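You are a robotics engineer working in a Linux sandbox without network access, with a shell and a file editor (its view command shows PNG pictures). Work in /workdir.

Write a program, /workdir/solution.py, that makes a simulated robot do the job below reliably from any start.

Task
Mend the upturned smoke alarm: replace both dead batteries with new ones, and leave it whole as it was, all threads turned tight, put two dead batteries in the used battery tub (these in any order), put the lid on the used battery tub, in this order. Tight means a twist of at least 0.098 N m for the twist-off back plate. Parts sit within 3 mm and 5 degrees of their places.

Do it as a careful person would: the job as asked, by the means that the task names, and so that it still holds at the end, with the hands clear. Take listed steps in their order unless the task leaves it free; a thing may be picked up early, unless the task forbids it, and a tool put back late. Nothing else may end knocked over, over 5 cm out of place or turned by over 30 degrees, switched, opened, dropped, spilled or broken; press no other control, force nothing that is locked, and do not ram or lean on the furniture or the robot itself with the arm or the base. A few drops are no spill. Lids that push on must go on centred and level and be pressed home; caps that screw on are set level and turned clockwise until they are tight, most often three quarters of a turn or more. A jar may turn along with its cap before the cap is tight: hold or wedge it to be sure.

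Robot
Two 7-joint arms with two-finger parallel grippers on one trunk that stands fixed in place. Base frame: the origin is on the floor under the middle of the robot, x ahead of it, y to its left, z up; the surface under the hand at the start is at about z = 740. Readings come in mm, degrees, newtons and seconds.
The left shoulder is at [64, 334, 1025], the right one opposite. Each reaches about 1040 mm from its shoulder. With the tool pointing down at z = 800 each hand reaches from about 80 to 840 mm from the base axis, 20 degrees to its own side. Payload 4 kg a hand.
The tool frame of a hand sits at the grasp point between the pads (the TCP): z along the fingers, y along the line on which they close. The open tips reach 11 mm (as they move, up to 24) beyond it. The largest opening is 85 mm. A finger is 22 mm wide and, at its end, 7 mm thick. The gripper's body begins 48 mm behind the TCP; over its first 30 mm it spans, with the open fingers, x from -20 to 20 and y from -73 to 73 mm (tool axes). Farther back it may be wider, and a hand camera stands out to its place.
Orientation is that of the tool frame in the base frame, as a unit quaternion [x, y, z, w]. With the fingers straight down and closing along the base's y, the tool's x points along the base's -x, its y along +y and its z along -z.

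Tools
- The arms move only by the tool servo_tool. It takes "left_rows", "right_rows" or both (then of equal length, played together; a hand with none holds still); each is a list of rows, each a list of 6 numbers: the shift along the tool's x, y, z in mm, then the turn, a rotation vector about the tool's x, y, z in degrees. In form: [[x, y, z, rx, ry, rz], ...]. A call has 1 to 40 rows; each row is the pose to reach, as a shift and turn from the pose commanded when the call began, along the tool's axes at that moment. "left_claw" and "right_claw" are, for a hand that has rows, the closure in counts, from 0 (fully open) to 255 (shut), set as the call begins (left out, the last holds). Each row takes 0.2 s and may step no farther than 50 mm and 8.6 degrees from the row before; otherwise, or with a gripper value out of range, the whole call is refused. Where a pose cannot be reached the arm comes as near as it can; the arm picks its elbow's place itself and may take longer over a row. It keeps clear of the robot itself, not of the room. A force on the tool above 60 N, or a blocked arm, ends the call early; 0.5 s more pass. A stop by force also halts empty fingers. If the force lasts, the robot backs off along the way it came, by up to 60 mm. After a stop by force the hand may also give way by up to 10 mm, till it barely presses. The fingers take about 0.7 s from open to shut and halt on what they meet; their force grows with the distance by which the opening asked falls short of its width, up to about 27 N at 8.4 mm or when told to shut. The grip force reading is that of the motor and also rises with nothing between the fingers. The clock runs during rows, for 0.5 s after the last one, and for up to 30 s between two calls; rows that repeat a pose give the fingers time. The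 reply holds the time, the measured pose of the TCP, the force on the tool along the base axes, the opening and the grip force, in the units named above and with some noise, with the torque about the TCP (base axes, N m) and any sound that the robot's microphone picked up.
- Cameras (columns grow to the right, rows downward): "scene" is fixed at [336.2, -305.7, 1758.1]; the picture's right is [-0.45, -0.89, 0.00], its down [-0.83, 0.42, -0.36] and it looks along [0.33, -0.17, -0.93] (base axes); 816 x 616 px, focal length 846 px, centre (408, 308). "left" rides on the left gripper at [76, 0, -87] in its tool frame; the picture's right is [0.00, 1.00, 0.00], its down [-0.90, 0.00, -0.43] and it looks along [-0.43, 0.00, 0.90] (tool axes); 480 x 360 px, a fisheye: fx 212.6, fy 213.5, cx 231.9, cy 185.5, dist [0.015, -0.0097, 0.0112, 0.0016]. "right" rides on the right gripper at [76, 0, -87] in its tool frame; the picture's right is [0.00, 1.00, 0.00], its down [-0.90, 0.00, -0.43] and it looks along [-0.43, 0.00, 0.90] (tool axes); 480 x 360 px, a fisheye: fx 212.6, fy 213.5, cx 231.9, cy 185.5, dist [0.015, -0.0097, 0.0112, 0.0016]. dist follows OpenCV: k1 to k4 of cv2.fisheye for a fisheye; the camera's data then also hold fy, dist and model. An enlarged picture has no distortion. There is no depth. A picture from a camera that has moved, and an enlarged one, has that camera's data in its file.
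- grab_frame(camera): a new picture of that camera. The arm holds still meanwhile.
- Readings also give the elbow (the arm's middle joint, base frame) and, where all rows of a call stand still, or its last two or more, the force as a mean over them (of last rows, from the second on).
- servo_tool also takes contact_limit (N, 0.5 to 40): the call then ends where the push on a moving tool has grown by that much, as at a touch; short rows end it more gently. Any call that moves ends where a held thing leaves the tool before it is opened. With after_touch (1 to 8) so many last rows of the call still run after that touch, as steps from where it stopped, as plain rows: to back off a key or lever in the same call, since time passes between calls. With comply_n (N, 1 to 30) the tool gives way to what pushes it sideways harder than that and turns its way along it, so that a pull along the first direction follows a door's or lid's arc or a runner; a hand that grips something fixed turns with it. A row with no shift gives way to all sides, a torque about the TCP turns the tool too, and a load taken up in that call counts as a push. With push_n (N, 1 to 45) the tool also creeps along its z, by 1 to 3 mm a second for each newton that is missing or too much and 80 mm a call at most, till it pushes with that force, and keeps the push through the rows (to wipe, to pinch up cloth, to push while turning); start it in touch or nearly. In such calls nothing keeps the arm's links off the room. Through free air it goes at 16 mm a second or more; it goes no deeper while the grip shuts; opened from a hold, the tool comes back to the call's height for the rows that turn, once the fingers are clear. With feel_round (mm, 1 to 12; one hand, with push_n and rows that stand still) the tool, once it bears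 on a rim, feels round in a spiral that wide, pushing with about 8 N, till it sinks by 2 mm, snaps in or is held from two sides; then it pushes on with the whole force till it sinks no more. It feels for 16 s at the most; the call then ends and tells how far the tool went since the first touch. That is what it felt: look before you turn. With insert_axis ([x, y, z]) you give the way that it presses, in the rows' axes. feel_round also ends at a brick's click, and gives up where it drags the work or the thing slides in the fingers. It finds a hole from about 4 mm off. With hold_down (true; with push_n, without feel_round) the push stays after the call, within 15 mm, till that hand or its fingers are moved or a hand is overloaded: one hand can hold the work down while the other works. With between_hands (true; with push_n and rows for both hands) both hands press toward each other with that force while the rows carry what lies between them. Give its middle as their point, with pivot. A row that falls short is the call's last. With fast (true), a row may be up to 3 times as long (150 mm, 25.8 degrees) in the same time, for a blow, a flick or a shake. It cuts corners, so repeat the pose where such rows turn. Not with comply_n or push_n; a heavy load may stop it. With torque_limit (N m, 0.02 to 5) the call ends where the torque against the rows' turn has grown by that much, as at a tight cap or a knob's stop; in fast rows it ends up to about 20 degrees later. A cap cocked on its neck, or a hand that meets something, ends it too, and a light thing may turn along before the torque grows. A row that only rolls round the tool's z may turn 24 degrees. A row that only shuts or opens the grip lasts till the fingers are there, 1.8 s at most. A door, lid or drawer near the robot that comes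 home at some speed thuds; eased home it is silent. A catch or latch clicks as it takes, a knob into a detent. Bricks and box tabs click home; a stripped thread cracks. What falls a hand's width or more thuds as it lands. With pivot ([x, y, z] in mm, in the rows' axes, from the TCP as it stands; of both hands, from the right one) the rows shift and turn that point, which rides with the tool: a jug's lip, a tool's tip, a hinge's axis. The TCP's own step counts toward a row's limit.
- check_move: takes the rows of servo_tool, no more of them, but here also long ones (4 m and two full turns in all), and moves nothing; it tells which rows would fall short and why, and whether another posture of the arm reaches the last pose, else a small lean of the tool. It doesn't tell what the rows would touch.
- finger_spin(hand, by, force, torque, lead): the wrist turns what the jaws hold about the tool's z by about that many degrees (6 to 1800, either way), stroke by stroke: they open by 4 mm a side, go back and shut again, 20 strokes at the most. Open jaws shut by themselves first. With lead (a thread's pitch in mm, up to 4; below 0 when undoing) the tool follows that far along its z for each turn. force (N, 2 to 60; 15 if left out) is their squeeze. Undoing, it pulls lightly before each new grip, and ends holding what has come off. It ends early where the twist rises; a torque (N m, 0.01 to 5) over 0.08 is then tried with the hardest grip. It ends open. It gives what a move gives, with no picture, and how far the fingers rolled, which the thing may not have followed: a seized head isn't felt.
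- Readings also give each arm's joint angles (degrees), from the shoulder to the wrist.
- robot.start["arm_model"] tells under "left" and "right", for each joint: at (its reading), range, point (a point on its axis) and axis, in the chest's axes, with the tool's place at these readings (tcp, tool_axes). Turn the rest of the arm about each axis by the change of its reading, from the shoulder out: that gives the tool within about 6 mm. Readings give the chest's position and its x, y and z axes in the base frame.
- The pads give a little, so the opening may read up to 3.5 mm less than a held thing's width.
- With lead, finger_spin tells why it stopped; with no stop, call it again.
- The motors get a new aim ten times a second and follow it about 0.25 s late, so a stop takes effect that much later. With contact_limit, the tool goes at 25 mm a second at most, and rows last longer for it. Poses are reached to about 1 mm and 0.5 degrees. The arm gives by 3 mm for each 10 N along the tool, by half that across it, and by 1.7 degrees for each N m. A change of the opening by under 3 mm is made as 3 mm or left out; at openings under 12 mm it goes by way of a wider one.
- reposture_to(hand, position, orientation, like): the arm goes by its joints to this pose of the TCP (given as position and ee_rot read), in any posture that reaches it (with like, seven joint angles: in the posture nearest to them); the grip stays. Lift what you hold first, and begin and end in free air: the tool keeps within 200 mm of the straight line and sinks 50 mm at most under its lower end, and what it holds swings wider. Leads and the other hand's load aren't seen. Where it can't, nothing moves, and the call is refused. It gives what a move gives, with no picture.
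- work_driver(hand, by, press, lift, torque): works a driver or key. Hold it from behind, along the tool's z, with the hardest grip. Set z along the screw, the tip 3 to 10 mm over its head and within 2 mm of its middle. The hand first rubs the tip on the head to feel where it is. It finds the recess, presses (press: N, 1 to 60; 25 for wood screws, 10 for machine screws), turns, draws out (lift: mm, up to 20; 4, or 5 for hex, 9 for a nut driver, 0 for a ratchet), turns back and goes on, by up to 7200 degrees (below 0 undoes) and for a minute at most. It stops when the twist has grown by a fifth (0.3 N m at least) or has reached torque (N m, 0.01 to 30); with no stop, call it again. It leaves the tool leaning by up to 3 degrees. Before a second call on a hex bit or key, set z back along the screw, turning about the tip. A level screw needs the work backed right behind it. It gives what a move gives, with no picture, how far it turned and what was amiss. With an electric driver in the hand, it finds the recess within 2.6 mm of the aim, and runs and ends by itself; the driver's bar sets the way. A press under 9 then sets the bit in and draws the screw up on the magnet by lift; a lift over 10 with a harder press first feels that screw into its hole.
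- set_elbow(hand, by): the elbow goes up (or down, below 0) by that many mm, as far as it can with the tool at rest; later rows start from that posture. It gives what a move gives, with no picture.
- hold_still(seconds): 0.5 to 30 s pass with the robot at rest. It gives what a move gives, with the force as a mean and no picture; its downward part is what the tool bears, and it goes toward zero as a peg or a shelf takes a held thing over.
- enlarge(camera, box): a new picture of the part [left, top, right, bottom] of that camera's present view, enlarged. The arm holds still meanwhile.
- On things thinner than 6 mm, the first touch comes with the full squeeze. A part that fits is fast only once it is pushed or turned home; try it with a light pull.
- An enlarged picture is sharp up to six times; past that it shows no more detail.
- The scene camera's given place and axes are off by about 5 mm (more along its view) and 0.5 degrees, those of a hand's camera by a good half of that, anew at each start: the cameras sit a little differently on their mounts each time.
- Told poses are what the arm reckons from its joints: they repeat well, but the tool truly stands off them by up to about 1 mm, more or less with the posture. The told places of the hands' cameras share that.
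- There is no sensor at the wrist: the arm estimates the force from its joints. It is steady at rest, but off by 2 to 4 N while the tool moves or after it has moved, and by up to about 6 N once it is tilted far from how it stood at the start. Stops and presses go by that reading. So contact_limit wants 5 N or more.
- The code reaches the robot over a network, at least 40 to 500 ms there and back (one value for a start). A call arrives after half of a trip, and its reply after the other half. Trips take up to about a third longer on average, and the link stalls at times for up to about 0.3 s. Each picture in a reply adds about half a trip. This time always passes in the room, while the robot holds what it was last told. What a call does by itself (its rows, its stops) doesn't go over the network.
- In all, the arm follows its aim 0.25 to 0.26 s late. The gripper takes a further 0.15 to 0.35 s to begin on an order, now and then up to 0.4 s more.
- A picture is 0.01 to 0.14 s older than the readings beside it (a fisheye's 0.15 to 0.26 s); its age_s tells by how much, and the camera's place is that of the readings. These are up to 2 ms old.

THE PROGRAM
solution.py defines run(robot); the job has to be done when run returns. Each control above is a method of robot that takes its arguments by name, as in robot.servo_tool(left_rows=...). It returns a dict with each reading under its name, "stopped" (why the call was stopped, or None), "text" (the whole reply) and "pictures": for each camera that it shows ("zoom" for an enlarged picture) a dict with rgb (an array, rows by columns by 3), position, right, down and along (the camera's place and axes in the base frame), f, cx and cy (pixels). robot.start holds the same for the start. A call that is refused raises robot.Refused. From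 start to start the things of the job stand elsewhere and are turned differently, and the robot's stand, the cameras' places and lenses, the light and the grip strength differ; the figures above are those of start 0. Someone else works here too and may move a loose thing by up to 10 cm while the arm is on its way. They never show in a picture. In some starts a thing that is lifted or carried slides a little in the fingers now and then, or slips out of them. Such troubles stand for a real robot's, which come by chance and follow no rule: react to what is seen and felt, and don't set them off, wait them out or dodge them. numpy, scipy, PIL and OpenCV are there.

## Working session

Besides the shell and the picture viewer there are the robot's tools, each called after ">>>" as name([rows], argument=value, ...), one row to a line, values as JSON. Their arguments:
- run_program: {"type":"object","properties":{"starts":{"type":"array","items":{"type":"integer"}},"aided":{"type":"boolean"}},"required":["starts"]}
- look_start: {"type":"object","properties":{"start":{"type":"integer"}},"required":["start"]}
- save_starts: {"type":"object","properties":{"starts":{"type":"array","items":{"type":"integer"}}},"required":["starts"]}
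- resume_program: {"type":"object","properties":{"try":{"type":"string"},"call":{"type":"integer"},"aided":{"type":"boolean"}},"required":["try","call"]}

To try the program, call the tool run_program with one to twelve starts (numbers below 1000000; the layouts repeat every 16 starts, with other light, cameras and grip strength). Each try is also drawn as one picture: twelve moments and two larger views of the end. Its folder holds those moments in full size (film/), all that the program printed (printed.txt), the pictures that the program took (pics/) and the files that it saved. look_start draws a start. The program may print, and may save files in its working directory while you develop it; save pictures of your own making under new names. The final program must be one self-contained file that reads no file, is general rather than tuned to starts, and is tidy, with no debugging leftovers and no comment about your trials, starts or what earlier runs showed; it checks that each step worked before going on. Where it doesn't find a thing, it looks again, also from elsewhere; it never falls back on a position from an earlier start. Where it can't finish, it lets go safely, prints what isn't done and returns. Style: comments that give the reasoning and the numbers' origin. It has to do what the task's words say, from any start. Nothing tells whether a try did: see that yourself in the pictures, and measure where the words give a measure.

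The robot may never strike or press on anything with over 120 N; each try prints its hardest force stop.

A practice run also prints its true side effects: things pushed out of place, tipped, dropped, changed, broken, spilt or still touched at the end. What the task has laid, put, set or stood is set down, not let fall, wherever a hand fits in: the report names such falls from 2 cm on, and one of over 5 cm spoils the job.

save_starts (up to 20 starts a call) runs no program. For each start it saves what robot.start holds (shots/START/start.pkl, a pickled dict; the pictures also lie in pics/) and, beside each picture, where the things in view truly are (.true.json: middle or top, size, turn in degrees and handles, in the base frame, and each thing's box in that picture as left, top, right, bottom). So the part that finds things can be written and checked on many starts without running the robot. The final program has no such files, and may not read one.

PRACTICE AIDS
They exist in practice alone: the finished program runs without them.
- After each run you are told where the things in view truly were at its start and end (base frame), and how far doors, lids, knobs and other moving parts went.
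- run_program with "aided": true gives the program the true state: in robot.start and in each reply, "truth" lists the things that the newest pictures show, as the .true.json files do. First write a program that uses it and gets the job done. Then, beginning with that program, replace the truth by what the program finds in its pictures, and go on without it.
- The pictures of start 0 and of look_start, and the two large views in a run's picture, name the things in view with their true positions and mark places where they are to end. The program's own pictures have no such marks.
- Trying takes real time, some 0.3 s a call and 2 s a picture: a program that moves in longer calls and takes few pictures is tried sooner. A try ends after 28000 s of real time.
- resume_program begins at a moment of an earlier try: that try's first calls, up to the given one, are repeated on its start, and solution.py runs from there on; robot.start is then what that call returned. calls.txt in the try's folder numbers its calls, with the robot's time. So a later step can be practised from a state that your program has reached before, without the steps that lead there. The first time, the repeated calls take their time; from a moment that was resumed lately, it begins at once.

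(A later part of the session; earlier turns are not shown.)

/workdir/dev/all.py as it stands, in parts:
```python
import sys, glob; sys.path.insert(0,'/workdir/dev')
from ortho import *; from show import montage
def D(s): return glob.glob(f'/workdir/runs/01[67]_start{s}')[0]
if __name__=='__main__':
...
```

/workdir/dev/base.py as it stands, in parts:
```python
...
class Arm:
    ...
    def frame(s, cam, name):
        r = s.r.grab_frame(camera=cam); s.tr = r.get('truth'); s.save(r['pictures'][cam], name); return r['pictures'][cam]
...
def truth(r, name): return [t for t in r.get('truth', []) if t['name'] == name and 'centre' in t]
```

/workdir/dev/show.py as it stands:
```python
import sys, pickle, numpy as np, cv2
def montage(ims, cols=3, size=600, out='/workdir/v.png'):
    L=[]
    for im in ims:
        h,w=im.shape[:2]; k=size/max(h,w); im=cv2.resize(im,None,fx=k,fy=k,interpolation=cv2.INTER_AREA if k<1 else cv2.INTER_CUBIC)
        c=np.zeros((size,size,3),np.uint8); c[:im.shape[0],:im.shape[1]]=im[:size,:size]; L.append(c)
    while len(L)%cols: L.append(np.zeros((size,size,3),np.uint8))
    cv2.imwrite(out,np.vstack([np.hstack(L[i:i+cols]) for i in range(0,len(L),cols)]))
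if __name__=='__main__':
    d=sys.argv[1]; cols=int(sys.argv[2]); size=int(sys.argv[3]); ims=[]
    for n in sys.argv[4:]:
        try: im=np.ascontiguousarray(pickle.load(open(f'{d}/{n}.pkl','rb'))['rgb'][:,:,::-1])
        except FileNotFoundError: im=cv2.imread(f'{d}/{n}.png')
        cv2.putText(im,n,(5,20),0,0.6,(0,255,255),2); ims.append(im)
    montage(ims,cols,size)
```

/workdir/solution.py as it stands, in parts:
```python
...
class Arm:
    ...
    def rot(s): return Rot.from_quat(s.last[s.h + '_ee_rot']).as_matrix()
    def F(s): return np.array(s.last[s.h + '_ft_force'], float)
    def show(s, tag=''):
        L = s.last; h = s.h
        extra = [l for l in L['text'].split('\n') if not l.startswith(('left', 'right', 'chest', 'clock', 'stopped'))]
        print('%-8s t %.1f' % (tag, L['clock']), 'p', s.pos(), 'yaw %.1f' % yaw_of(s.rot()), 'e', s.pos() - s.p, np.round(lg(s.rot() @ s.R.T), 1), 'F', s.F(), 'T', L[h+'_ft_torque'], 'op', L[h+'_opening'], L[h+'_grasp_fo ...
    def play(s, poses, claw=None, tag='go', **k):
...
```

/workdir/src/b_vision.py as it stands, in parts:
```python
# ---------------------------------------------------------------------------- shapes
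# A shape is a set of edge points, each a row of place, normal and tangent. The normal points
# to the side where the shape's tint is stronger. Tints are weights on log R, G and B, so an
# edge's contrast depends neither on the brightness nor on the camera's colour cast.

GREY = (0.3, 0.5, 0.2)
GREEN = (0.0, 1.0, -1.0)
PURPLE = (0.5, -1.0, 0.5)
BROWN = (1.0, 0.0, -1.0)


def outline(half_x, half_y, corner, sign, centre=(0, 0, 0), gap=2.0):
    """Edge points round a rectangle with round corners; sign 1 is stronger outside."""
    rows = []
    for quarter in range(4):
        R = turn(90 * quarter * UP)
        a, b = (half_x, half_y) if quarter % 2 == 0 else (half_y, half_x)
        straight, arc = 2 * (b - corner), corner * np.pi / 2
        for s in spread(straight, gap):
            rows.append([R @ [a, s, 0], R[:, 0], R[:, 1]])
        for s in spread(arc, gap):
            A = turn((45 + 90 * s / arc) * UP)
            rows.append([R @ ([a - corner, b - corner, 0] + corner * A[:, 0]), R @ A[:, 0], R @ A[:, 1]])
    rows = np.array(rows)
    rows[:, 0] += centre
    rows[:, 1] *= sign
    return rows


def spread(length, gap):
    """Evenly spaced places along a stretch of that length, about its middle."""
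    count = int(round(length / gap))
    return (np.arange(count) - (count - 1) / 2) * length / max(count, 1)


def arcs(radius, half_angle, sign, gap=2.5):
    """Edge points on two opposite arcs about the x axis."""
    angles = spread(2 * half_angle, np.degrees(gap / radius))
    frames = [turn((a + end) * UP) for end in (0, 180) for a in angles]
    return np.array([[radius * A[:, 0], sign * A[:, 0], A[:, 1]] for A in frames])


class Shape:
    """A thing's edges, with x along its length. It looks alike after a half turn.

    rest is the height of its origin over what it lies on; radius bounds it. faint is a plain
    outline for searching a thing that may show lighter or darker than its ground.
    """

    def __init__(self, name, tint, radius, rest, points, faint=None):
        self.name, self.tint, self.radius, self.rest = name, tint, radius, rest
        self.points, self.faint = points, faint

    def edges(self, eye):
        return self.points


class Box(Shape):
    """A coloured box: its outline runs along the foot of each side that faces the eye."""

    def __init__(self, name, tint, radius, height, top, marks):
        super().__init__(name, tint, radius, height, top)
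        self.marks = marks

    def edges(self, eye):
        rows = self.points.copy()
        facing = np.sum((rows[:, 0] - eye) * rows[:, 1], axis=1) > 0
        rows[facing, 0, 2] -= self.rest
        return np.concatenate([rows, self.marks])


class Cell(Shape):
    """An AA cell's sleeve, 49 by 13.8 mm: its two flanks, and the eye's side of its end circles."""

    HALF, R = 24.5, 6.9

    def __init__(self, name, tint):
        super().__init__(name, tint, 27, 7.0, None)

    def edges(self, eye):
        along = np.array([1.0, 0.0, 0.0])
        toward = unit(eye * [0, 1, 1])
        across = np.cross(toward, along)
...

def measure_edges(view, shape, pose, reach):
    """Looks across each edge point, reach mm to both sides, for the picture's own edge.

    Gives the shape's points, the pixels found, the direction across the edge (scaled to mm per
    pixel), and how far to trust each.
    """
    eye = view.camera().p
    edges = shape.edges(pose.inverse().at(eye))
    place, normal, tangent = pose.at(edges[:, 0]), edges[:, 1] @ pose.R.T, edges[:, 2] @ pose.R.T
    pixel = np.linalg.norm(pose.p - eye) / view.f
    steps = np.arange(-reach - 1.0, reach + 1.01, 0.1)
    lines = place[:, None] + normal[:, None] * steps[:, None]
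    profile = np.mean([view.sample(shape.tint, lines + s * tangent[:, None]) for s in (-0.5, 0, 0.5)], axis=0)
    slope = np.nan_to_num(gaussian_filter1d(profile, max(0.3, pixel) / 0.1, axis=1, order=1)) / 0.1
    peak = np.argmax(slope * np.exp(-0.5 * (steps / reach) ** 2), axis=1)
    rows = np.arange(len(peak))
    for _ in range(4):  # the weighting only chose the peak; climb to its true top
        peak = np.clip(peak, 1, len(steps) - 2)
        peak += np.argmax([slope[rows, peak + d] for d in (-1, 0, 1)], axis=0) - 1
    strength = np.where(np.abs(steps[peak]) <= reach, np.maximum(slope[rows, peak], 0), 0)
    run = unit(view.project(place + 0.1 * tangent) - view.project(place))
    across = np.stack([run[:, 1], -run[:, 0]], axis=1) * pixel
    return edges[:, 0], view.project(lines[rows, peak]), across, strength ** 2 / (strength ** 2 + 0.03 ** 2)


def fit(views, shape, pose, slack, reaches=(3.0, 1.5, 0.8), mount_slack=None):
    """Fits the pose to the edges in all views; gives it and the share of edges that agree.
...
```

```bash
cd /workdir; python3 - <<'E'
import pickle,glob
T={}
for f in glob.glob('runs/01[67]_start*/truth.pkl'):
    for t in pickle.load(open(f,'rb')):
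        if 'foot_top_z' in t:
            k=t['name']; a=T.setdefault(k,[1e9,0,1e9,-1e9]); a[0]=min(a[0],t['foot_top_z'][0]); a[1]=max(a[1],t['foot_top_z'][1]); a[2]=min(a[2],t['centre'][1]); a[3]=max(a[3],t['centre'][1])
for k,a in T.items():
    if a[1]>775: print(k,a)
E
cat > src/a_geometry.py <<'E'
from collections import namedtuple

import cv2
import numpy as np
from scipy.ndimage import gaussian_filter1d
from scipy.optimize import least_squares
from scipy.spatial.transform import Rotation


class Trouble(Exception):
    """A step went otherwise than planned; it can be looked at afresh and tried again."""


# ---------------------------------------------------------------------------- geometry

UP = np.array([0.0, 0.0, 1.0])


def turn(vector):
    """Rotation matrix of a rotation vector in degrees."""
    return Rotation.from_rotvec(vector, degrees=True).as_matrix()


def turn_vector(matrix):
    return Rotation.from_matrix(matrix).as_rotvec(degrees=True)


def unit(vector):
    return vector / np.linalg.norm(vector, axis=-1, keepdims=True)


def wrap(angle, period=360.0):
    return (angle + period / 2) % period - period / 2


class Pose:
    """A place p and axes R (columns), in the base frame unless said otherwise."""

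    def __init__(self, p, R=np.eye(3)):
        self.p, self.R = np.array(p, float), np.array(R, float)

    def __mul__(self, other):
        return Pose(self.at(other.p), self.R @ other.R)

    def inverse(self):
        return Pose(-self.p @ self.R, self.R.T)

    def at(self, points):
        return np.asarray(points, float) @ self.R.T + self.p

    def moved(self, shift=(0, 0, 0), twist=(0, 0, 0)):
        """Shifted along and turned about the base's axes."""
        return Pose(self.p + shift, turn(twist) @ self.R)

    def raised(self, by):
        """Shifted along its own z."""
        return self * Pose(by * UP)

    def spun(self, by):
        """Turned about its own z."""
        return self * flat([0, 0, 0], by)

    def at_height(self, z):
        return Pose([self.p[0], self.p[1], z], self.R)

    @property
    def yaw(self):
        return float(np.degrees(np.arctan2(self.R[1, 0] - self.R[0, 1], self.R[0, 0] + self.R[1, 1])))

    @property
    def lean(self):
        """The level rotation vector that follows the yaw."""
        return turn_vector(self.R @ turn(-self.yaw * UP))

    @property
    def tilt(self):
        return float(np.linalg.norm(self.lean))


def flat(p, yaw):
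    return Pose(p, turn(yaw * UP))


def apart(a, b):
    """Level distance between two poses."""
    return float(np.linalg.norm((a.p - b.p)[:2]))


def patch(pose, xs, ys, z=0.0, grain=0.5):
    """A grid of places over the ranges xs and ys, in the plane at z of pose's frame."""
    x, y = (np.arange(low, high + grain / 2, grain) for low, high in (xs, ys))
    return pose.at(np.stack(np.broadcast_arrays(x[:, None], y[None, :], float(z)), axis=-1))


E
python3 - <<'E'
s=open('/workdir/src/b_vision.py').read()
a=s.index('def outline('); b=s.index('class Shape:'); helpers=s[a:b]
a=s.index('def measure_edges('); tail=s[a:]
new='''# ---------------------------------------------------------------------------- shapes
# A shape is a set of edge points, each a row of place, normal and tangent. The normal points
# to the side where the shape's tint is stronger. Tints are weights on log R, G and B, so an
# edge's contrast depends neither on the brightness nor on the camera's colour cast.
# All sizes are the things' own, measured in pictures rectified to their planes.

GREY = (0.3, 0.5, 0.2)
RED = (1.0, -1.0, 0.0)
BLUE = (0.0, -1.0, 1.0)
GREEN = (0.0, 1.0, -1.0)
PURPLE = (0.5, -1.0, 0.5)
BROWN = (1.0, 0.0, -1.0)


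'''+helpers+'''class Shape:
    """A thing as the camera knows it, with x along its length."""

    tint = GREY
    hues = None  # range of its hue in degrees (0 is red, 90 blue); None for a colourless thing
    core = (38, 19)  # half sizes of the part whose colour is tested
    faint = False  # it may show lighter or darker than its ground
    floors = (0, 12, 24, 36, 46, 53)  # heights of what it may lie on, from the table to the alarm
    tilt = (8, 8)  # how far it may lie askew, in degrees about x and y

    def __init__(self, name, radius, rest, points=None):
        """radius bounds it; rest is the height of its origin over what it lies on."""
        self.name, self.radius, self.rest, self.points = name, radius, rest, points

    def edges(self, eye):
        return self.points

    def sketch(self):
        """The edges by which it is searched for."""
        return self.edges(1e4 * UP)

    def front(self, view, pose):
        """A measure that is larger for the true pose than for the half-turned one."""
        return 0.0


class Plate(Shape):
    """z = 0 on its top face: the middle hole, two oval holes and the two bayonet slots."""

    def __init__(self):
        ovals = [outline(4.3, 2.1, 2.1, 1, (x, 0, 0), 1.5) for x in (-27.45, 27.45)]
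        super().__init__("back plate", 47, 2.7, np.concatenate(
            ovals + [outline(10.8, 10.8, 10.8, 1, gap=1.5), arcs(39.1, 18, -1), arcs(44.2, 18, 1)]))

    def front(self, view, pose):
        """The ripple of the words OPEN and LOCK, which stand along its +y side."""
        line = view.sample(GREY, patch(pose, (-19, 19), (18, 20.5), grain=0.3)).mean(axis=1)
        return np.std(gaussian_filter1d(line, 1) - gaussian_filter1d(line, 8))


class Deck(Shape):
    """The open alarm, z = 0 on the two red and two dark squares by its bays; and its rim."""

    floors, tilt = (0,), (0, 0)

    def __init__(self):
        self.squares = np.concatenate([outline(3.9, 4.4, 0, 1, (x, y, 0), 1.5)
                                       for x in (-32, 32) for y in (-14.5, 14.5)])
        self.rim = Shape("rim", 52, 0, np.concatenate([outline(49.7, 49.7, 49.7, -1, (0, 0, 2.4), 6.0),
                                                       outline(47.5, 47.5, 47.5, 1, (0, 0, 2.4), 6.0)]))
        super().__init__("open alarm", 52, 51.2, np.concatenate([self.squares, self.rim.points]))

    def sketch(self):
        return self.squares

    def front(self, view, pose):
        """The red plus marks lie toward +x."""
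        return np.nanmean(view.sample(RED, patch(pose, (28, 36), (-19, 19))))


class Tub(Shape):
    """z = 0 on the clear tub's rim, which shows as a bright band."""

    faint, floors, tilt = True, (0,), (0, 0)

    def __init__(self):
        super().__init__("tub", 52, 36.0, np.concatenate([outline(44.55, 25.65, 9.0, -1),
                                                          outline(42.15, 23.15, 6.5, 1, gap=4.0)]))

    def sketch(self):
        return outline(43.5, 24.5, 7.5, 1)


class Lid(Shape):
    """z = 0 on its top: the outline and the white label."""

    tint, hues, core = GREEN, (-125, -75), (45, 27)

    def __init__(self):
        super().__init__("lid", 56, 11.0, outline(48.0, 29.0, 2.7, -1, gap=3.0))
        self.label = outline(29.8, 10.05, 0, 1, gap=3.0)

    def edges(self, eye):
        """The outline runs along the foot of each side that faces the eye."""
        rows = self.points.copy()
        rows[np.sum((rows[:, 0] - eye) * rows[:, 1], axis=1) > 0, 0, 2] -= self.rest
        return np.concatenate([rows, self.label])


class Cell(Shape):
    """An AA cell, its sleeve 49 by 13.8 mm, the origin on its axis."""

    core, tilt = (21, 4), (0, 4)

    def __init__(self, name, tint, hues):
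        super().__init__(name, 27, 7.0)
        self.tint, self.hues = tint, hues

    def edges(self, eye):
        """Its two flanks, and the eye's side of its end circles."""
        along = np.array([1.0, 0.0, 0.0])
        toward = unit(eye * [0, 1, 1])
        across = np.cross(toward, along)
        rows = []
        for side in (-1, 1):
            for s in spread(45, 2.5):
                rows.append([s * along + side * 6.9 * across, -side * across, along])
            for a in np.radians(spread(100, 12)):
                out = np.cos(a) * toward + np.sin(a) * across
                rows.append([side * 24.5 * along + 6.6 * out, -side * along, np.cross(along, out)])
        return np.array(rows)

    def front(self, view, pose):
        """The light band marks the plus end, toward +x."""
        return np.nanmedian(view.sample((1, 0, 0), patch(pose, (14, 22), (-4, 4), 5)))


PLATE, DECK, TUB, LID = Plate(), Deck(), Tub(), Lid()
NEW_CELL = Cell("new battery", PURPLE, (35, 100))
DEAD_CELL = Cell("dead battery", BROWN, (-70, -5))


# ---------------------------------------------------------------------------- seeing

def camera_pose(picture):
    return Pose(picture["position"], np.c_[picture["right"], picture["down"], picture["along"]])


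class View:
    """One enlarged picture of the right hand's camera, with the hand's pose at that moment.

    mount is the camera's error on its mount (shift, then turn, in the hand's axes) and cast the
    table's log colour. All views share these two arrays, which are filled in as they are learnt.
    """

    def __init__(self, picture, hand, mount, cast):
        self.log = np.log(np.asarray(picture["rgb"], np.float32) + 12)  # 12 calms the dark's grain
        self.f = picture["f"]
        self.middle = np.array([picture["cx"], picture["cy"]]) - 0.5
        self.told, self.hand, self.mount, self.cast = camera_pose(picture), hand, mount, cast

    def camera(self, mount=None):
        mount = self.mount if mount is None else mount
        return self.told.moved(self.hand.R @ mount[:3], self.hand.R @ mount[3:])

    def project(self, points, mount=None):
        q = self.camera(mount).inverse().at(points)
        return self.middle + self.f * q[..., :2] / np.maximum(q[..., 2:], 1.0)

    def sample(self, tint, points):
        """The tint at a grid of places in the room; NaN outside the picture."""
        pixels = self.project(points).astype(np.float32)
        return cv2.remap(self.log @ np.float32(tint), pixels, None, cv2.INTER_LINEAR, borderValue=np.nan)

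    def share(self, hues, pose, half_sizes):
        """The share of a rectangle that has such a hue (with None, any hue at all)."""
        points = patch(pose, *[(-half, half) for half in half_sizes])
        red, blue = (np.nan_to_num(self.sample(tint, points) - self.cast @ tint) for tint in (RED, BLUE))
        hue, (low, high) = np.degrees(np.arctan2(blue, red)), hues or (-180, 180)
        # White plastic stays within 0.1 of the table's colour; the palest colours are 0.2 off.
        return float(np.mean((np.hypot(red, blue) > 0.15) & (hue >= low) & (hue <= high)))

    def shows(self, shape, pose):
        """Whether the colour at pose suits the shape."""
        return (self.share(shape.hues, pose, shape.core) > 0.55) == (shape.hues is not None)

    def slopes(self, tint, centre, half, grain):
        """Tint gradient per mm on a level square, half cells to each side; axis 0 is x, axis 1 is y."""
        span = (-half * grain, half * grain)
        tints = self.sample(tint, patch(Pose(centre), span, span, grain=grain / 2))
        smooth = cv2.GaussianBlur(tints, (0, 0), 1.6)[::2, ::2]
        return np.nan_to_num(np.stack(np.gradient(smooth, grain), axis=-1))

    def plain(self, centre, radius):
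        """Whether the table is bare that far round centre: shadows are softer than 0.02 per mm."""
        half = int(radius / 2)
        disc = np.hypot(*np.mgrid[-half:half + 1, -half:half + 1]) <= half
        steep = [np.linalg.norm(self.slopes(tint, centre, half, 2.0), axis=-1) > 0.02 for tint in (GREY, BLUE)]
        return np.sum(disc & (steep[0] | steep[1])) < 5


def doubled(vectors):
    """Level vectors with their angle doubled, so that opposite ones become equal."""
    x, y = vectors[..., 0], vectors[..., 1]
    return np.stack([x * x - y * y, 2 * x * y], axis=-1)


def search(view, shape, centre, radius, grain=1.0, count=1):
    """The best level poses of shape within radius of centre, at its height: (score, pose).

    The score, 0 to 1, is the mean agreement of the picture's edge directions with the shape's.
    """
    border = int(shape.radius / grain) + 3
    half = int(radius / grain) + border
    slopes = view.slopes(shape.tint, centre, half, grain)
    code, soft = np.asarray, 0.02  # a soft shadow counts for little, a real edge fully
    if shape.faint:
        code, soft = doubled, 0.005 ** 2
        slopes = cv2.GaussianBlur(doubled(slopes), (0, 0), 1.5 / grain)
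    field = (slopes / (np.linalg.norm(slopes, axis=-1, keepdims=True) + soft)).astype(np.float32)
    edges = shape.sketch()
    best = np.full((2 * (half - border) + 1,) * 2, -1.0)
    best_yaw = np.zeros_like(best)
    for yaw in np.arange(0, 180, np.degrees(2.2 * grain / shape.radius)):
        R = turn(yaw * UP)[:2, :2]
        cells = np.round(edges[:, 0, :2] @ R.T / grain).astype(int) + border
        stencil = np.zeros((2 * border + 1,) * 2 + (2,), np.float32)
        np.add.at(stencil, (cells[:, 0], cells[:, 1]), code(edges[:, 1, :2] @ R.T) / len(edges))
        score = cv2.matchTemplate(field, stencil, cv2.TM_CCORR)
        best_yaw[score > best] = yaw
        best = np.maximum(best, score)
    found = []
    for _ in range(count):
        i, j = np.unravel_index(np.argmax(best), best.shape)
        offset = grain * np.array([i - half + border, j - half + border, 0])
        found.append((float(best[i, j]), flat(centre + offset, best_yaw[i, j])))
        cv2.circle(best, (int(j), int(i)), int(12 / grain), -1.0, -1)
    return found


'''+tail.rstrip()+'\n\n\n'
open('/workdir/src/b_vision.py','w').write(new)
E
cat > dev/off.py <<'E'
import sys, glob, pickle, time, json
exec(open('/workdir/src/a_geometry.py').read()); exec(open('/workdir/src/b_vision.py').read())
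np.set_printoptions(suppress=True, precision=2, linewidth=200)
sys.path.insert(0,'/workdir/dev')
from show import montage
def D(s): return glob.glob(f'/workdir/runs/01[67]_start{s}')[0]
def load(f): return pickle.load(open(f,'rb'))
def V(f, mount, cast=np.zeros(3)):
    p=load(f); v=View(p, Pose(p['tcp'],p['R']), mount, cast); v.truth=p['truth']; v.rgb=p['rgb']; return v
def true(s,name): return [t for t in load(D(s)+'/truth.pkl') if t['name']==name]
def draw(v, shape, pose, k=2):
    im=cv2.resize(np.ascontiguousarray(v.rgb[:,:,::-1]),None,fx=k,fy=k,interpolation=cv2.INTER_CUBIC)
    e=shape.edges(pose.inverse().at(v.camera().p))
    for u in v.project(pose.at(e[:,0])): cv2.circle(im,tuple(int(x) for x in np.round(((u+0.5)*k-0.5)*8)),8,(0,255,255),-1,cv2.LINE_AA,3)
    return im
E
cat > /tmp/t5.py <<'E'
exec(open('dev/off.py').read())
M=load('/tmp/M.pkl')
names={PLATE:'twist-off back plate',TUB:'used battery tub',LID:'green tub lid',NEW_CELL:'fresh battery',DEAD_CELL:'-',DECK:'-'}
R={}
ims=[]
for s in range(32,48):
    m=M[s][0]; cast=np.zeros(3); ov=[V(D(s)+f'/sv{k}.pkl',m,cast) for k in ('00','01','10','11')]
    L=np.concatenate([v.log[::4,::4].reshape(-1,3) for v in ov]); cast[:]=np.median(L-L[:,1:2],0)
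    for f in ('tub00','lid00','cell00','cell10','cal1'):
        v=V(D(s)+f'/{f}.pkl',m,cast); c=v.camera(); c=c.p+c.R[:,2]*(c.p[2]-760)/-c.R[2,2]
        for sh,n in names.items():
            T=true(s,n)
            for fl in sh.floors[::5]:
                for sc,p in search(v,sh,np.r_[c[:2],740+fl+sh.rest],30,1.5,2):
                    ok=any(np.hypot(*(p.p[:2]-t['centre'][:2]))<8 and abs(t['foot_top_z'][1]-p.p[2])<14 for t in T)
                    if not ok and any(np.hypot(*(p.p[:2]-t['centre'][:2]))<25 for t in T): continue
                    if sc<0.3: continue
                    p2,q=fit([v],sh,p,[3,3,0 if len(sh.floors)==1 else 4,0,0,3])
                    R.setdefault((sh.name,ok),[]).append((round(q,2),round(sc,2),round(v.share(sh.hues,p2,sh.core),2),v.shows(sh,p2),f))
    if s%2==0:
        im=np.zeros((60,60,3),np.uint8)
        for i,x in enumerate(range(300,900,10)):
            for j,y in enumerate(range(-750,-150,10)):
                k=(0 if y<-420 else 2)+(0 if x>600 else 1)
                if i%2==0 and j%2==0: im[59-i-1:59-i+1,59-j-1:59-j+1]=200*ov[k].plain(np.array([x,y,740.]),70)
        for n,col in (('used battery tub',(255,0,0)),('green tub lid',(0,255,0)),('fresh battery',(255,0,255)),('upturned smoke alarm',(0,0,255))):
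            for t in true(s,n): cv2.circle(im,(int(59-(t['centre'][1]+750)/10),int(59-(t['centre'][0]-300)/10)),2,col,-1)
        ims.append(im)
for k,r in sorted(R.items()):
    r.sort(); print(k,len(r), r[:3] if k[1] else [x for x in r if x[3]][-3:], 'minscore',min(x[1] for x in r),'share',min(x[2] for x in r),max(x[2] for x in r))
montage(ims,4,300)
E
time python3 /tmp/t5.py
```

```text
twist-off back plate [791.0, 799.0, -470.0, -420.0]
dead battery [776.0, 790.0, -471.0, -421.0]
used battery tub [740.0, 776.0, -656.0, -219.0]
upturned smoke alarm [748.0, 795.0, -470.0, -420.0]
battery leaflet [740.0, 1005.0, -510.0, -364.0]
('back plate', False) 42 [(0.44, 0.47, 0.07, True, 'cal1'), (0.44, 0.51, 0.04, True, 'cal1'), (0.45, 0.49, 0.05, True, 'cal1')] minscore 0.3 share 0.02 0.23
('back plate', True) 16 [(0.99, 0.86, 0.02, True, 'cal1'), (0.99, 0.86, 0.02, True, 'cal1'), (0.99, 0.86, 0.03, True, 'cal1')] minscore 0.85 share 0.02 0.05
('dead battery', False) 9 [] minscore 0.3 share 0.0 0.0
('open alarm', False) 32 [(0.37, 0.51, 0.03, True, 'cal1'), (0.38, 0.5, 0.03, True, 'cal1'), (0.44, 0.51, 0.03, True, 'cal1')] minscore 0.46 share 0.02 0.06
('tub', False) 41 [(0.3, 0.79, 0.06, True, 'cal1'), (0.3, 0.82, 0.04, True, 'cal1'), (0.3, 0.82, 0.05, True, 'cal1')] minscore 0.31 share 0.0 0.29
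real	0m53.213s
user	0m53.056s
sys	0m0.200s
```

```bash
cd /workdir; python3 - <<'E'
s=open('/tmp/t5.py').read()
s=s.replace("c=v.camera(); c=c.p+c.R[:,2]*(c.p[2]-760)/-c.R[2,2]","c=v.camera(); d=c.R@np.r_[(np.array(v.rgb.shape[1::-1])/2-v.middle)/v.f,1]; c=c.p+d*(c.p[2]-760)/-d[2]")
open('/tmp/t5.py','w').write(s)
E
time python3 /tmp/t5.py; python3 - <<'E'
import pickle
for f in ('sv00','sv01','tub00','cal1'):
    p=pickle.load(open(f'/workdir/runs/016_start32/{f}.pkl','rb')); print(f,p['rgb'].shape,p['f'],p['cx'],p['cy'],p['along'])
E
```

```text
('back plate', False) 143 [(0.41, 0.48, 0.07, True, 'cal1'), (0.44, 0.53, 0.03, True, 'cal1'), (0.44, 0.54, 0.04, True, 'cal1')] minscore 0.3 share 0.0 0.71
('back plate', True) 16 [(0.99, 0.86, 0.02, True, 'cal1'), (0.99, 0.86, 0.02, True, 'cal1'), (0.99, 0.86, 0.02, True, 'cal1')] minscore 0.85 share 0.02 0.05
('dead battery', False) 175 [] minscore 0.3 share 0.0 0.45
('lid', True) 16 [(0.93, 0.73, 0.75, True, 'lid00'), (0.95, 0.72, 0.75, True, 'lid00'), (0.95, 0.72, 0.75, True, 'lid00')] minscore 0.72 share 0.75 0.76
('new battery', False) 64 [] minscore 0.35 share 0.0 0.0
('new battery', True) 32 [(0.78, 0.7, 0.92, True, 'cell10'), (0.78, 0.71, 0.86, True, 'cell10'), (0.88, 0.67, 0.9, True, 'cell00')] minscore 0.67 share 0.86 0.96
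('open alarm', False) 93 [(0.38, 0.48, 0.02, True, 'cal1'), (0.38, 0.52, 0.03, True, 'cal1'), (0.4, 0.51, 0.03, True, 'cal1')] minscore 0.31 share 0.0 0.68
('tub', False) 128 [(0.39, 0.51, 0.16, True, 'cell00'), (0.4, 0.54, 0.18, True, 'cell00'), (0.41, 0.48, 0.17, True, 'cell00')] minscore 0.41 share 0.02 0.8
('tub', True) 16 [(0.44, 0.97, 0.0, True, 'tub00'), (0.48, 0.98, 0.0, True, 'tub00'), (0.68, 0.98, 0.0, True, 'tub00')] minscore 0.97 share 0.0 0.0
sv00 (480, 480, 3) 193.4 414.5 414.5 [ 1.000e-04  4.288e-01 -9.034e-01]
sv01 (480, 480, 3) 192.9 66.2 413.5 [ 2.000e-04  4.288e-01 -9.035e-01]
tub00 (480, 480, 3) 435.3 239.6 487.1 [-0.0125  0.4301 -0.9027]
cal1 (480, 480, 3) 618.4 243.0 207.2 [ 0.0024  0.428  -0.9038]
real	1m1.864s
user	1m1.839s
sys	0m0.140s
```

View /workdir/v.png

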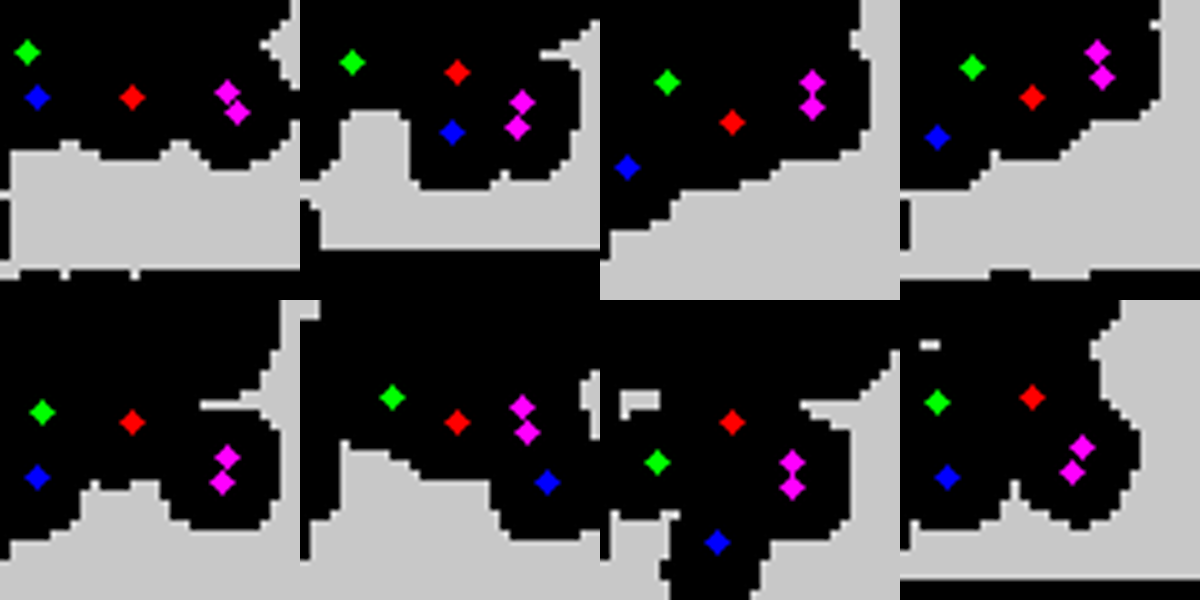

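```bash
cd /workdir; cat > /tmp/t6.py <<'E'
exec(open('dev/off.py').read())
M=load('/tmp/M.pkl'); L=[]
for s in range(32,48):
    m=M[s][0]; t=true(s,'used battery tub')[0]; o=[]
    for f in ('tub00','tub01'):
        v=V(D(s)+f'/{f}.pkl',m); sc,p=search(v,TUB,np.r_[t['centre'][:2],776.],30,1.5)[0]; p2,q=fit([v],TUB,p,[3,3,0,0,0,3])
        o+=[round(sc,2),round(q,2),p.p[:2]-t['centre'][:2],p2.p[:2]-t['centre'][:2],round(wrap(p2.yaw-t['yaw'],180),1),'|']
        if f=='tub00': L.append((q,s,draw(v,TUB,p2)))
    print(s,*o)
L.sort(key=lambda x:x[0]); montage([l[2] for l in L[:3]],3,600)
E
python3 /tmp/t6.py
```

```text
32 0.98 0.92 [0. 0.] [0.33 0.3 ] -0.1 | 0.97 0.68 [0.  1.5] [0.63 0.68] 0.1 |
33 0.98 0.79 [ 0.  -1.5] [-0.34 -1.23] -0.1 | 0.98 0.93 [-1.5 -1.5] [-0.54 -1.56] -0.1 |
34 0.98 0.8 [1.5 1.5] [0.75 0.47] 0.3 | 0.98 0.88 [0.  1.5] [0.58 0.4 ] -0.0 |
35 0.97 0.75 [1.5 0. ] [1.37 0.12] -0.0 | 0.97 0.94 [1.5 1.5] [2.77 0.44] -0.2 |
36 0.98 0.93 [ 0.  -1.5] [-0.36 -1.73] -0.2 | 0.98 0.75 [1.5 1.5] [2.19 0.92] -0.2 |
37 0.98 0.8 [0.  1.5] [0.76 1.25] -0.2 | 0.97 0.76 [1.5 1.5] [2.59 0.82] -0.4 |
38 0.98 0.85 [1.5 1.5] [1.47 0.42] -0.0 | 0.97 0.7 [1.5 1.5] [1.72 0.8 ] -0.2 |
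39 0.98 0.98 [-1.5 -1.5] [-0.78 -0.57] -0.4 | 0.97 0.63 [ 0.  -1.5] [-0.19 -1.66] -0.4 |
40 0.98 0.95 [-1.5  1.5] [-0.52  1.24] -0.0 | 0.97 0.74 [0.  1.5] [0.06 1.2 ] -0.3 |
41 0.97 0.73 [1.5 0. ] [2.07 0.56] -0.4 | 0.97 0.73 [1.5 0. ] [1.97 0.76] -0.5 |
42 0.98 0.7 [ 0.  -1.5] [-0.43 -1.46] 0.2 | 0.96 0.68 [0. 0.] [-0.26 -0.59] 0.3 |
43 0.98 0.49 [1.5 1.5] [2.07 2.12] -0.5 | 0.97 0.62 [0.  1.5] [1.25 1.81] -0.4 |
44 0.97 0.45 [1.5 1.5] [1.45 0.4 ] -0.2 | 0.97 0.78 [1.5 1.5] [1.02 0.46] -0.8 |
45 0.98 0.96 [-1.5  0. ] [-0.76 -0.02] 0.4 | 0.98 0.91 [-1.5  0. ] [-1.02 -0.59] 0.5 |
46 0.98 0.98 [ 0.  -1.5] [-0.1  -0.89] -0.5 | 0.96 0.77 [0. 0.] [-0.04 -1.17] -0.5 |
47 0.98 0.89 [1.5 1.5] [1.38 0.92] -0.0 | 0.97 0.89 [1.5 1.5] [1.94 0.71] -0.1 |
```

View /workdir/v.png

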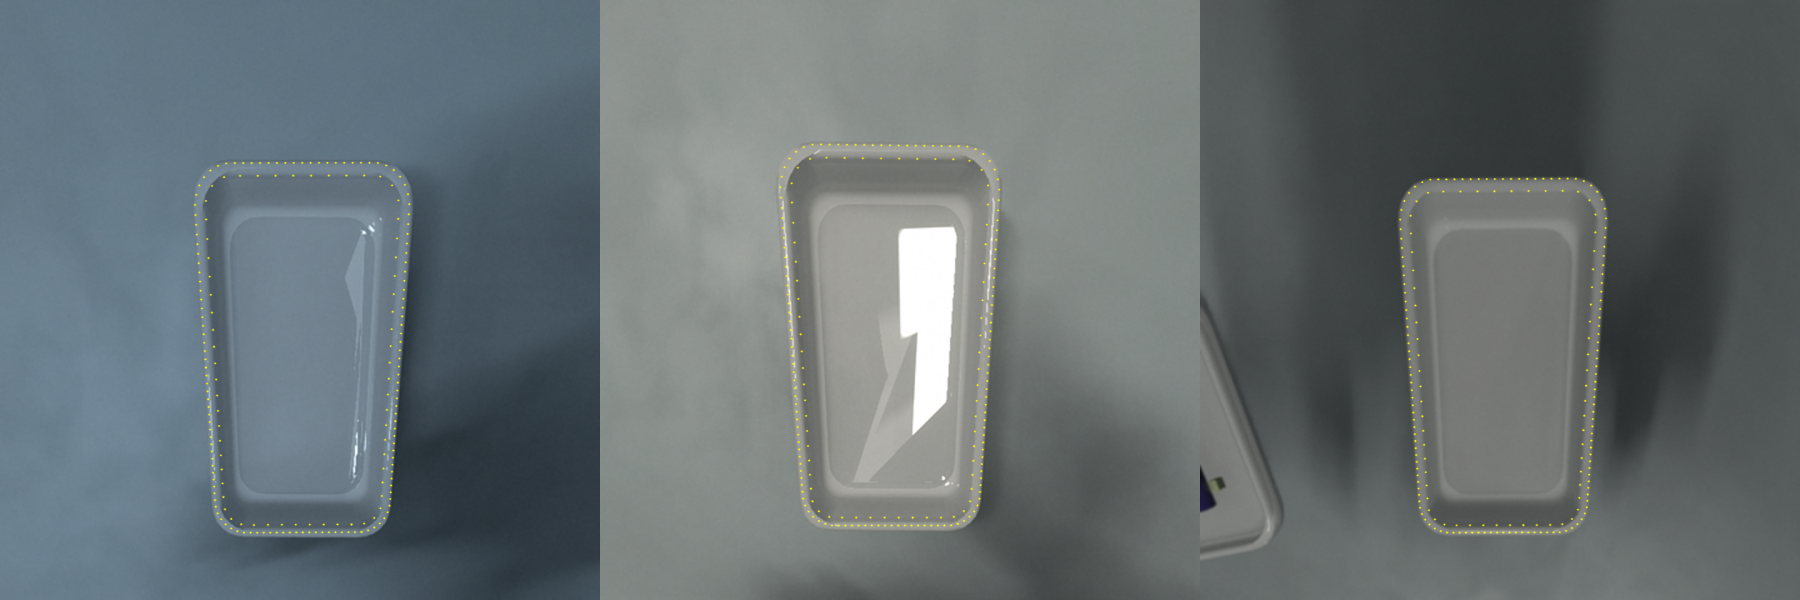

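```bash
cd /workdir; python3 - <<'E'
s=open('src/b_vision.py').read()
s=s.replace('''    faint = False  # it may''','''    sure = 0.6  # a search score that other things on the table don't reach
    faint = False  # it may''')
s=s.replace("faint, floors, tilt = True, (0,), (0, 0)","sure, faint, floors, tilt = 0.88, True, (0,), (0, 0)")
s=s.replace("tint, hues, core = GREEN, (-125, -75), (45, 27)","tint, hues, core, sure = GREEN, (-125, -75), (45, 27), 0.45")
s=s.replace("core, tilt = (21, 4), (0, 4)","core, sure, tilt = (21, 4), 0.45, (0, 4)")
open('src/b_vision.py','w').write(s)
E
cat > src/c_arm.py <<'E'
# ---------------------------------------------------------------------------- the arms
# Hands are planned in an upright frame: the tool's frame turned half round its y, so that z runs
# from the fingers to the wrist. The camera then sits 76 mm out on the hand's -x side.

FLIP = np.diag([-1.0, 1.0, -1.0])
LEFT_SHOULDER = np.array([64.0, 334.0, 1025.0])
RIGHT_SHOULDER = LEFT_SHOULDER * [1, -1, 1]
MID_YAW = 152.0  # the middle of the yaws that the wrist can take over the table


def tip(opening):
    """How far the fingertips reach past the TCP: they swing on links 57.5 mm long."""
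    return np.sqrt(57.5 ** 2 - (opening / 2 - 5.5) ** 2) - 33.0


def handy_turn(*poses):
    """0 or 180: the turn of the hand against a thing that suits the wrist best at all its poses."""
    return min((0, 180), key=lambda spin: max(abs(wrap(pose.yaw + spin - MID_YAW)) for pose in poses))


def within_reach(hand, below=0.0):
    """Leans the right hand toward its shoulder, about a point below the TCP, as far as needed.

    By the arm model the wrist's centre lies 310 mm behind the TCP and reaches about 725 mm.
    """
    pivot = hand.raised(-below).p
    step = Pose(pivot, turn(0.5 * unit(np.cross(UP, RIGHT_SHOULDER - pivot)))) * Pose(-pivot)
    for _ in range(50):
        if np.linalg.norm(hand.raised(310).p - RIGHT_SHOULDER) > 720:
            hand = step * hand
    return hand


class Arm:
    """One arm, moved by poses in the base frame.

    Rows count from the pose last commanded, which is never told: aim is the estimate of it.
    """

    def __init__(self, robot, side):
        self.robot, self.side, self.reply = robot, side, robot.start
        self.aim = self.pose
        self.width = 0.0  # of what the jaws hold
        self.heard = ""

    def read(self, name):
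        return np.array(self.reply[f"{self.side}_{name}"], float)

    @property
    def pose(self):
        return Pose(self.read("position"), Rotation.from_quat(self.read("ee_rot")).as_matrix() @ FLIP)

    def play(self, poses, opening=None, **options):
        """One call of servo_tool. Gives whether it ran to its end."""
        steps = [self.aim.inverse() * pose for pose in poses]
        options[f"{self.side}_rows"] = [np.r_[FLIP @ s.p, FLIP @ turn_vector(s.R)].tolist() for s in steps]
        if opening is not None:  # 0 counts are 85.4 mm, and each count shuts by 0.337 mm
            options[f"{self.side}_claw"] = int(np.clip(round((85.4 - opening) / 0.337), 0, 255)) if opening else 255
        self.reply = self.robot.servo_tool(**options)
        self.heard += " ".join(line for line in self.reply["text"].splitlines() if "heard" in line)
        stopped = self.reply["stopped"] or ""
        self.aim = self.pose if stopped or "push_n" in options else poses[-1]
        if self.width and ("left the tool" in stopped or self.read("opening") < self.width - 4):
            self.width = 0.0
            raise Trouble("it slipped out of the fingers")
        if stopped and not options.keys() & {"contact_limit", "push_n"}:
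            raise Trouble(stopped)
        return not stopped

    def move(self, goal, step, opening=None, **options):
        """A straight move in rows of step mm and 8 degrees, then two rows of rest.

        The yaw changes on the side that the wrist can go. Gives whether it got there.
        """
        start = self.aim
        shift, lean = goal.p - start.p, goal.lean - start.lean
        swing = wrap(goal.yaw - MID_YAW) - wrap(start.yaw - MID_YAW)
        count = int(max(np.linalg.norm(shift) / step, (abs(swing) + np.linalg.norm(lean)) / 8)) + 1
        poses = [flat(start.p + t * shift, start.yaw + t * swing).moved(twist=start.lean + t * lean)
                 for t in np.minimum(np.arange(1, count + 3) / count, 1)]
        # 20 rows keep each call's turn under 180 degrees
        return all(self.play(poses[i:i + 20], opening, **options) for i in range(0, len(poses), 20))

    def go(self, goal, opening=None, step=40.0):
        """A move through free air. What it misses by corrects the aim, and so the next move."""
        for _ in range(3):
            self.move(goal, min(step, 30.0) if self.width else step, opening)
            miss, twist = self.pose.p - goal.p, turn_vector(self.pose.R @ goal.R.T)
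            if np.linalg.norm(miss) < 2 and np.linalg.norm(twist) < 1.5:
                self.aim = goal.moved(miss / 2, twist / 2)  # half of a small miss is friction's chance
                return
            self.aim = self.pose
            if np.linalg.norm(self.read("ft_force")) > 12:  # twice what the estimate may be off
                break
        raise Trouble(f"the {self.side} hand doesn't get to {np.round(goal.p)}")

    def feel(self, goal, enough):
        """Goes slowly toward goal till it touches; gives how far short it stands, along its z.

        The force estimate can fake a touch, so one that is more than enough short is tried again.
        """
        for again in (False, True):
            if again:
                self.move(self.aim.raised(3), 3.0)
            self.move(goal, 3.0, contact_limit=6)
            short = (goal.inverse() * self.pose).p[2]
            if short <= enough:
                break
        return short

    def shut(self, width):
        """Grips a thing of that width; the pads' give makes it read up to 3.5 mm less."""
        self.play([self.aim], 0)
        if not width - 3.5 < self.read("opening") < width + 2.5:
            raise Trouble(f"the jaws met {self.read('opening'):.0f} mm instead of {width:.0f}")
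        self.width = width

    def release(self, opening):
        """Takes all push off the thing and opens."""
        self.width = 0.0
        self.move(self.pose, 5.0)
        self.play([self.aim], opening)
        self.play([self.aim] * 2)


# ---------------------------------------------------------------------------- finding things

class Eye:
    """The right hand's camera, and the ways of finding things with it."""

    AREA = np.array([[330.0, -720.0], [790.0, -150.0]])  # where the right hand can work on the table

    def __init__(self, robot, arm):
        self.robot, self.arm = robot, arm
        self.lens = robot.start["pictures"]["right"]
        self.on_hand = arm.pose.inverse() * camera_pose(self.lens)
        self.mount, self.cast = np.zeros(6), np.zeros(3)
        self.table = 740.0  # as the task tells it, till it has been felt
        self.overview = []
        self.last = {}  # where each shape was last known to be

    @property
    def clear(self):
        """The TCP's height for travel: fingers and load pass 25 mm over the closed alarm."""
        return self.table + 110

    def rise(self):
        if self.arm.aim.p[2] < self.clear - 5:
            self.arm.go(within_reach(self.arm.aim.at_height(self.clear)), step=20.0)

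    def travel(self, goal, opening=None):
        """Up to the clear height or higher, across, and from there down to goal."""
        self.rise()
        self.arm.go(within_reach(goal.at_height(max(goal.p[2], self.clear))), opening)
        if goal.p[2] < self.clear:
            self.arm.go(goal)

    def look(self, centre, half):
        """An enlarged picture that reaches half mm to each side of centre."""
        q = (self.arm.pose * self.on_hand).inverse().at(centre)
        f, off_axis = self.lens["f"], np.hypot(q[0], q[1]) + 1e-6
        middle = [self.lens["cx"], self.lens["cy"]] + f * np.arctan2(off_axis, q[2]) * q[:2] / off_axis
        size, frame = f * np.arctan(half / np.linalg.norm(q)), np.array(self.lens["rgb"].shape[1::-1])
        box = np.r_[np.clip(middle - size, 0, frame - 60), np.clip(middle + size, 60, frame)]
        reply = self.robot.enlarge(camera="right", box=[int(side) for side in box])
        return View(reply["pictures"]["zoom"], self.arm.pose, self.mount, self.cast)

    def look_down(self, pose, half):
        """A picture from over pose, the hand so far aside that neither fingers nor load hide it."""
        place = np.r_[np.clip(pose.p[:2], *self.AREA), self.clear]
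        self.travel(flat(place, pose.yaw + handy_turn(pose)) * Pose([90, 0, 0]))
        return self.look(pose.p, half)

    def survey(self, shift):
        """Six pictures from 350 mm up that cover the area; shift varies where they are taken."""
        self.overview = []
        for y in (-620 + shift, -450 + shift, -280 + shift):
            self.travel(flat([600 - shift / 2, y + 76, self.table + 260], 90))
            for x in (470, 730):
                centre = np.array([x, y + 30, self.table])
                self.overview.append((self.look(centre, 200), centre))
        colours = np.concatenate([view.log[::8, ::8].reshape(-1, 3) for view, _ in self.overview])
        self.cast[:] = np.median(colours - colours[:, 1:2], axis=0)  # most of it all is table

    def leads(self, shape, wanted):
        """The three likeliest places of shape in the survey's pictures."""
        hits = [(score, pose) for view, centre in self.overview for floor in shape.floors[::2]
                for score, pose in search(view, shape, centre + (floor + shape.rest) * UP, 135, 1.5, 3)
                if score > shape.sure - 0.15 and wanted(pose) and view.shows(shape, pose)]
        leads = []
        for _, pose in sorted(hits, key=lambda hit: -hit[0]):
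            if all(apart(pose, lead) > 40 for lead in leads):
                leads.append(pose)
        return leads[:3]

    def guesses(self, shape, wanted):
        """Where to look: where it was, round about there, then wherever new surveys suggest."""
        first = [self.last[shape]] if shape in self.last else self.leads(shape, wanted)
        yield from first
        for near in first[:1]:
            yield from (near.moved(turn(angle * UP) @ [85, 0, 0]) for angle in range(0, 360, 60))
        for shift in (0, 85):
            self.survey(shift)
            yield from self.leads(shape, wanted)

    def inspect(self, shape, guess, wanted):
        """Searches round guess, moving over a likely hit for a square look. Gives view and pose."""
        for _ in range(3):
            view = self.look_down(guess, shape.radius + 60)
            hits = [(0.0, guess)]
            for z in sorted(self.table + shape.rest + np.array(shape.floors), key=lambda z: abs(z - guess.p[2])):
                hits += [(score, pose) for score, pose in search(view, shape, guess.at_height(z).p, 65, 1.3, 4)
                         if wanted(pose) and view.shows(shape, pose)]
                score, pose = max(hits, key=lambda hit: hit[0])
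                if score > shape.sure + 0.1:
                    break
            if score < shape.sure - 0.2:
                return None
            if apart(pose, guess) < 12 and abs(wrap(pose.yaw - guess.yaw, 180)) < 20:
                return (view, pose) if score > shape.sure else None
            guess = pose
        return None

    def sight(self, shape, wanted=lambda pose: True):
        """Finds a thing and measures it in one picture from above. Gives view and pose."""
        for guess in self.guesses(shape, wanted):
            found = self.inspect(shape, guess, wanted)
            if found:
                view, pose = found
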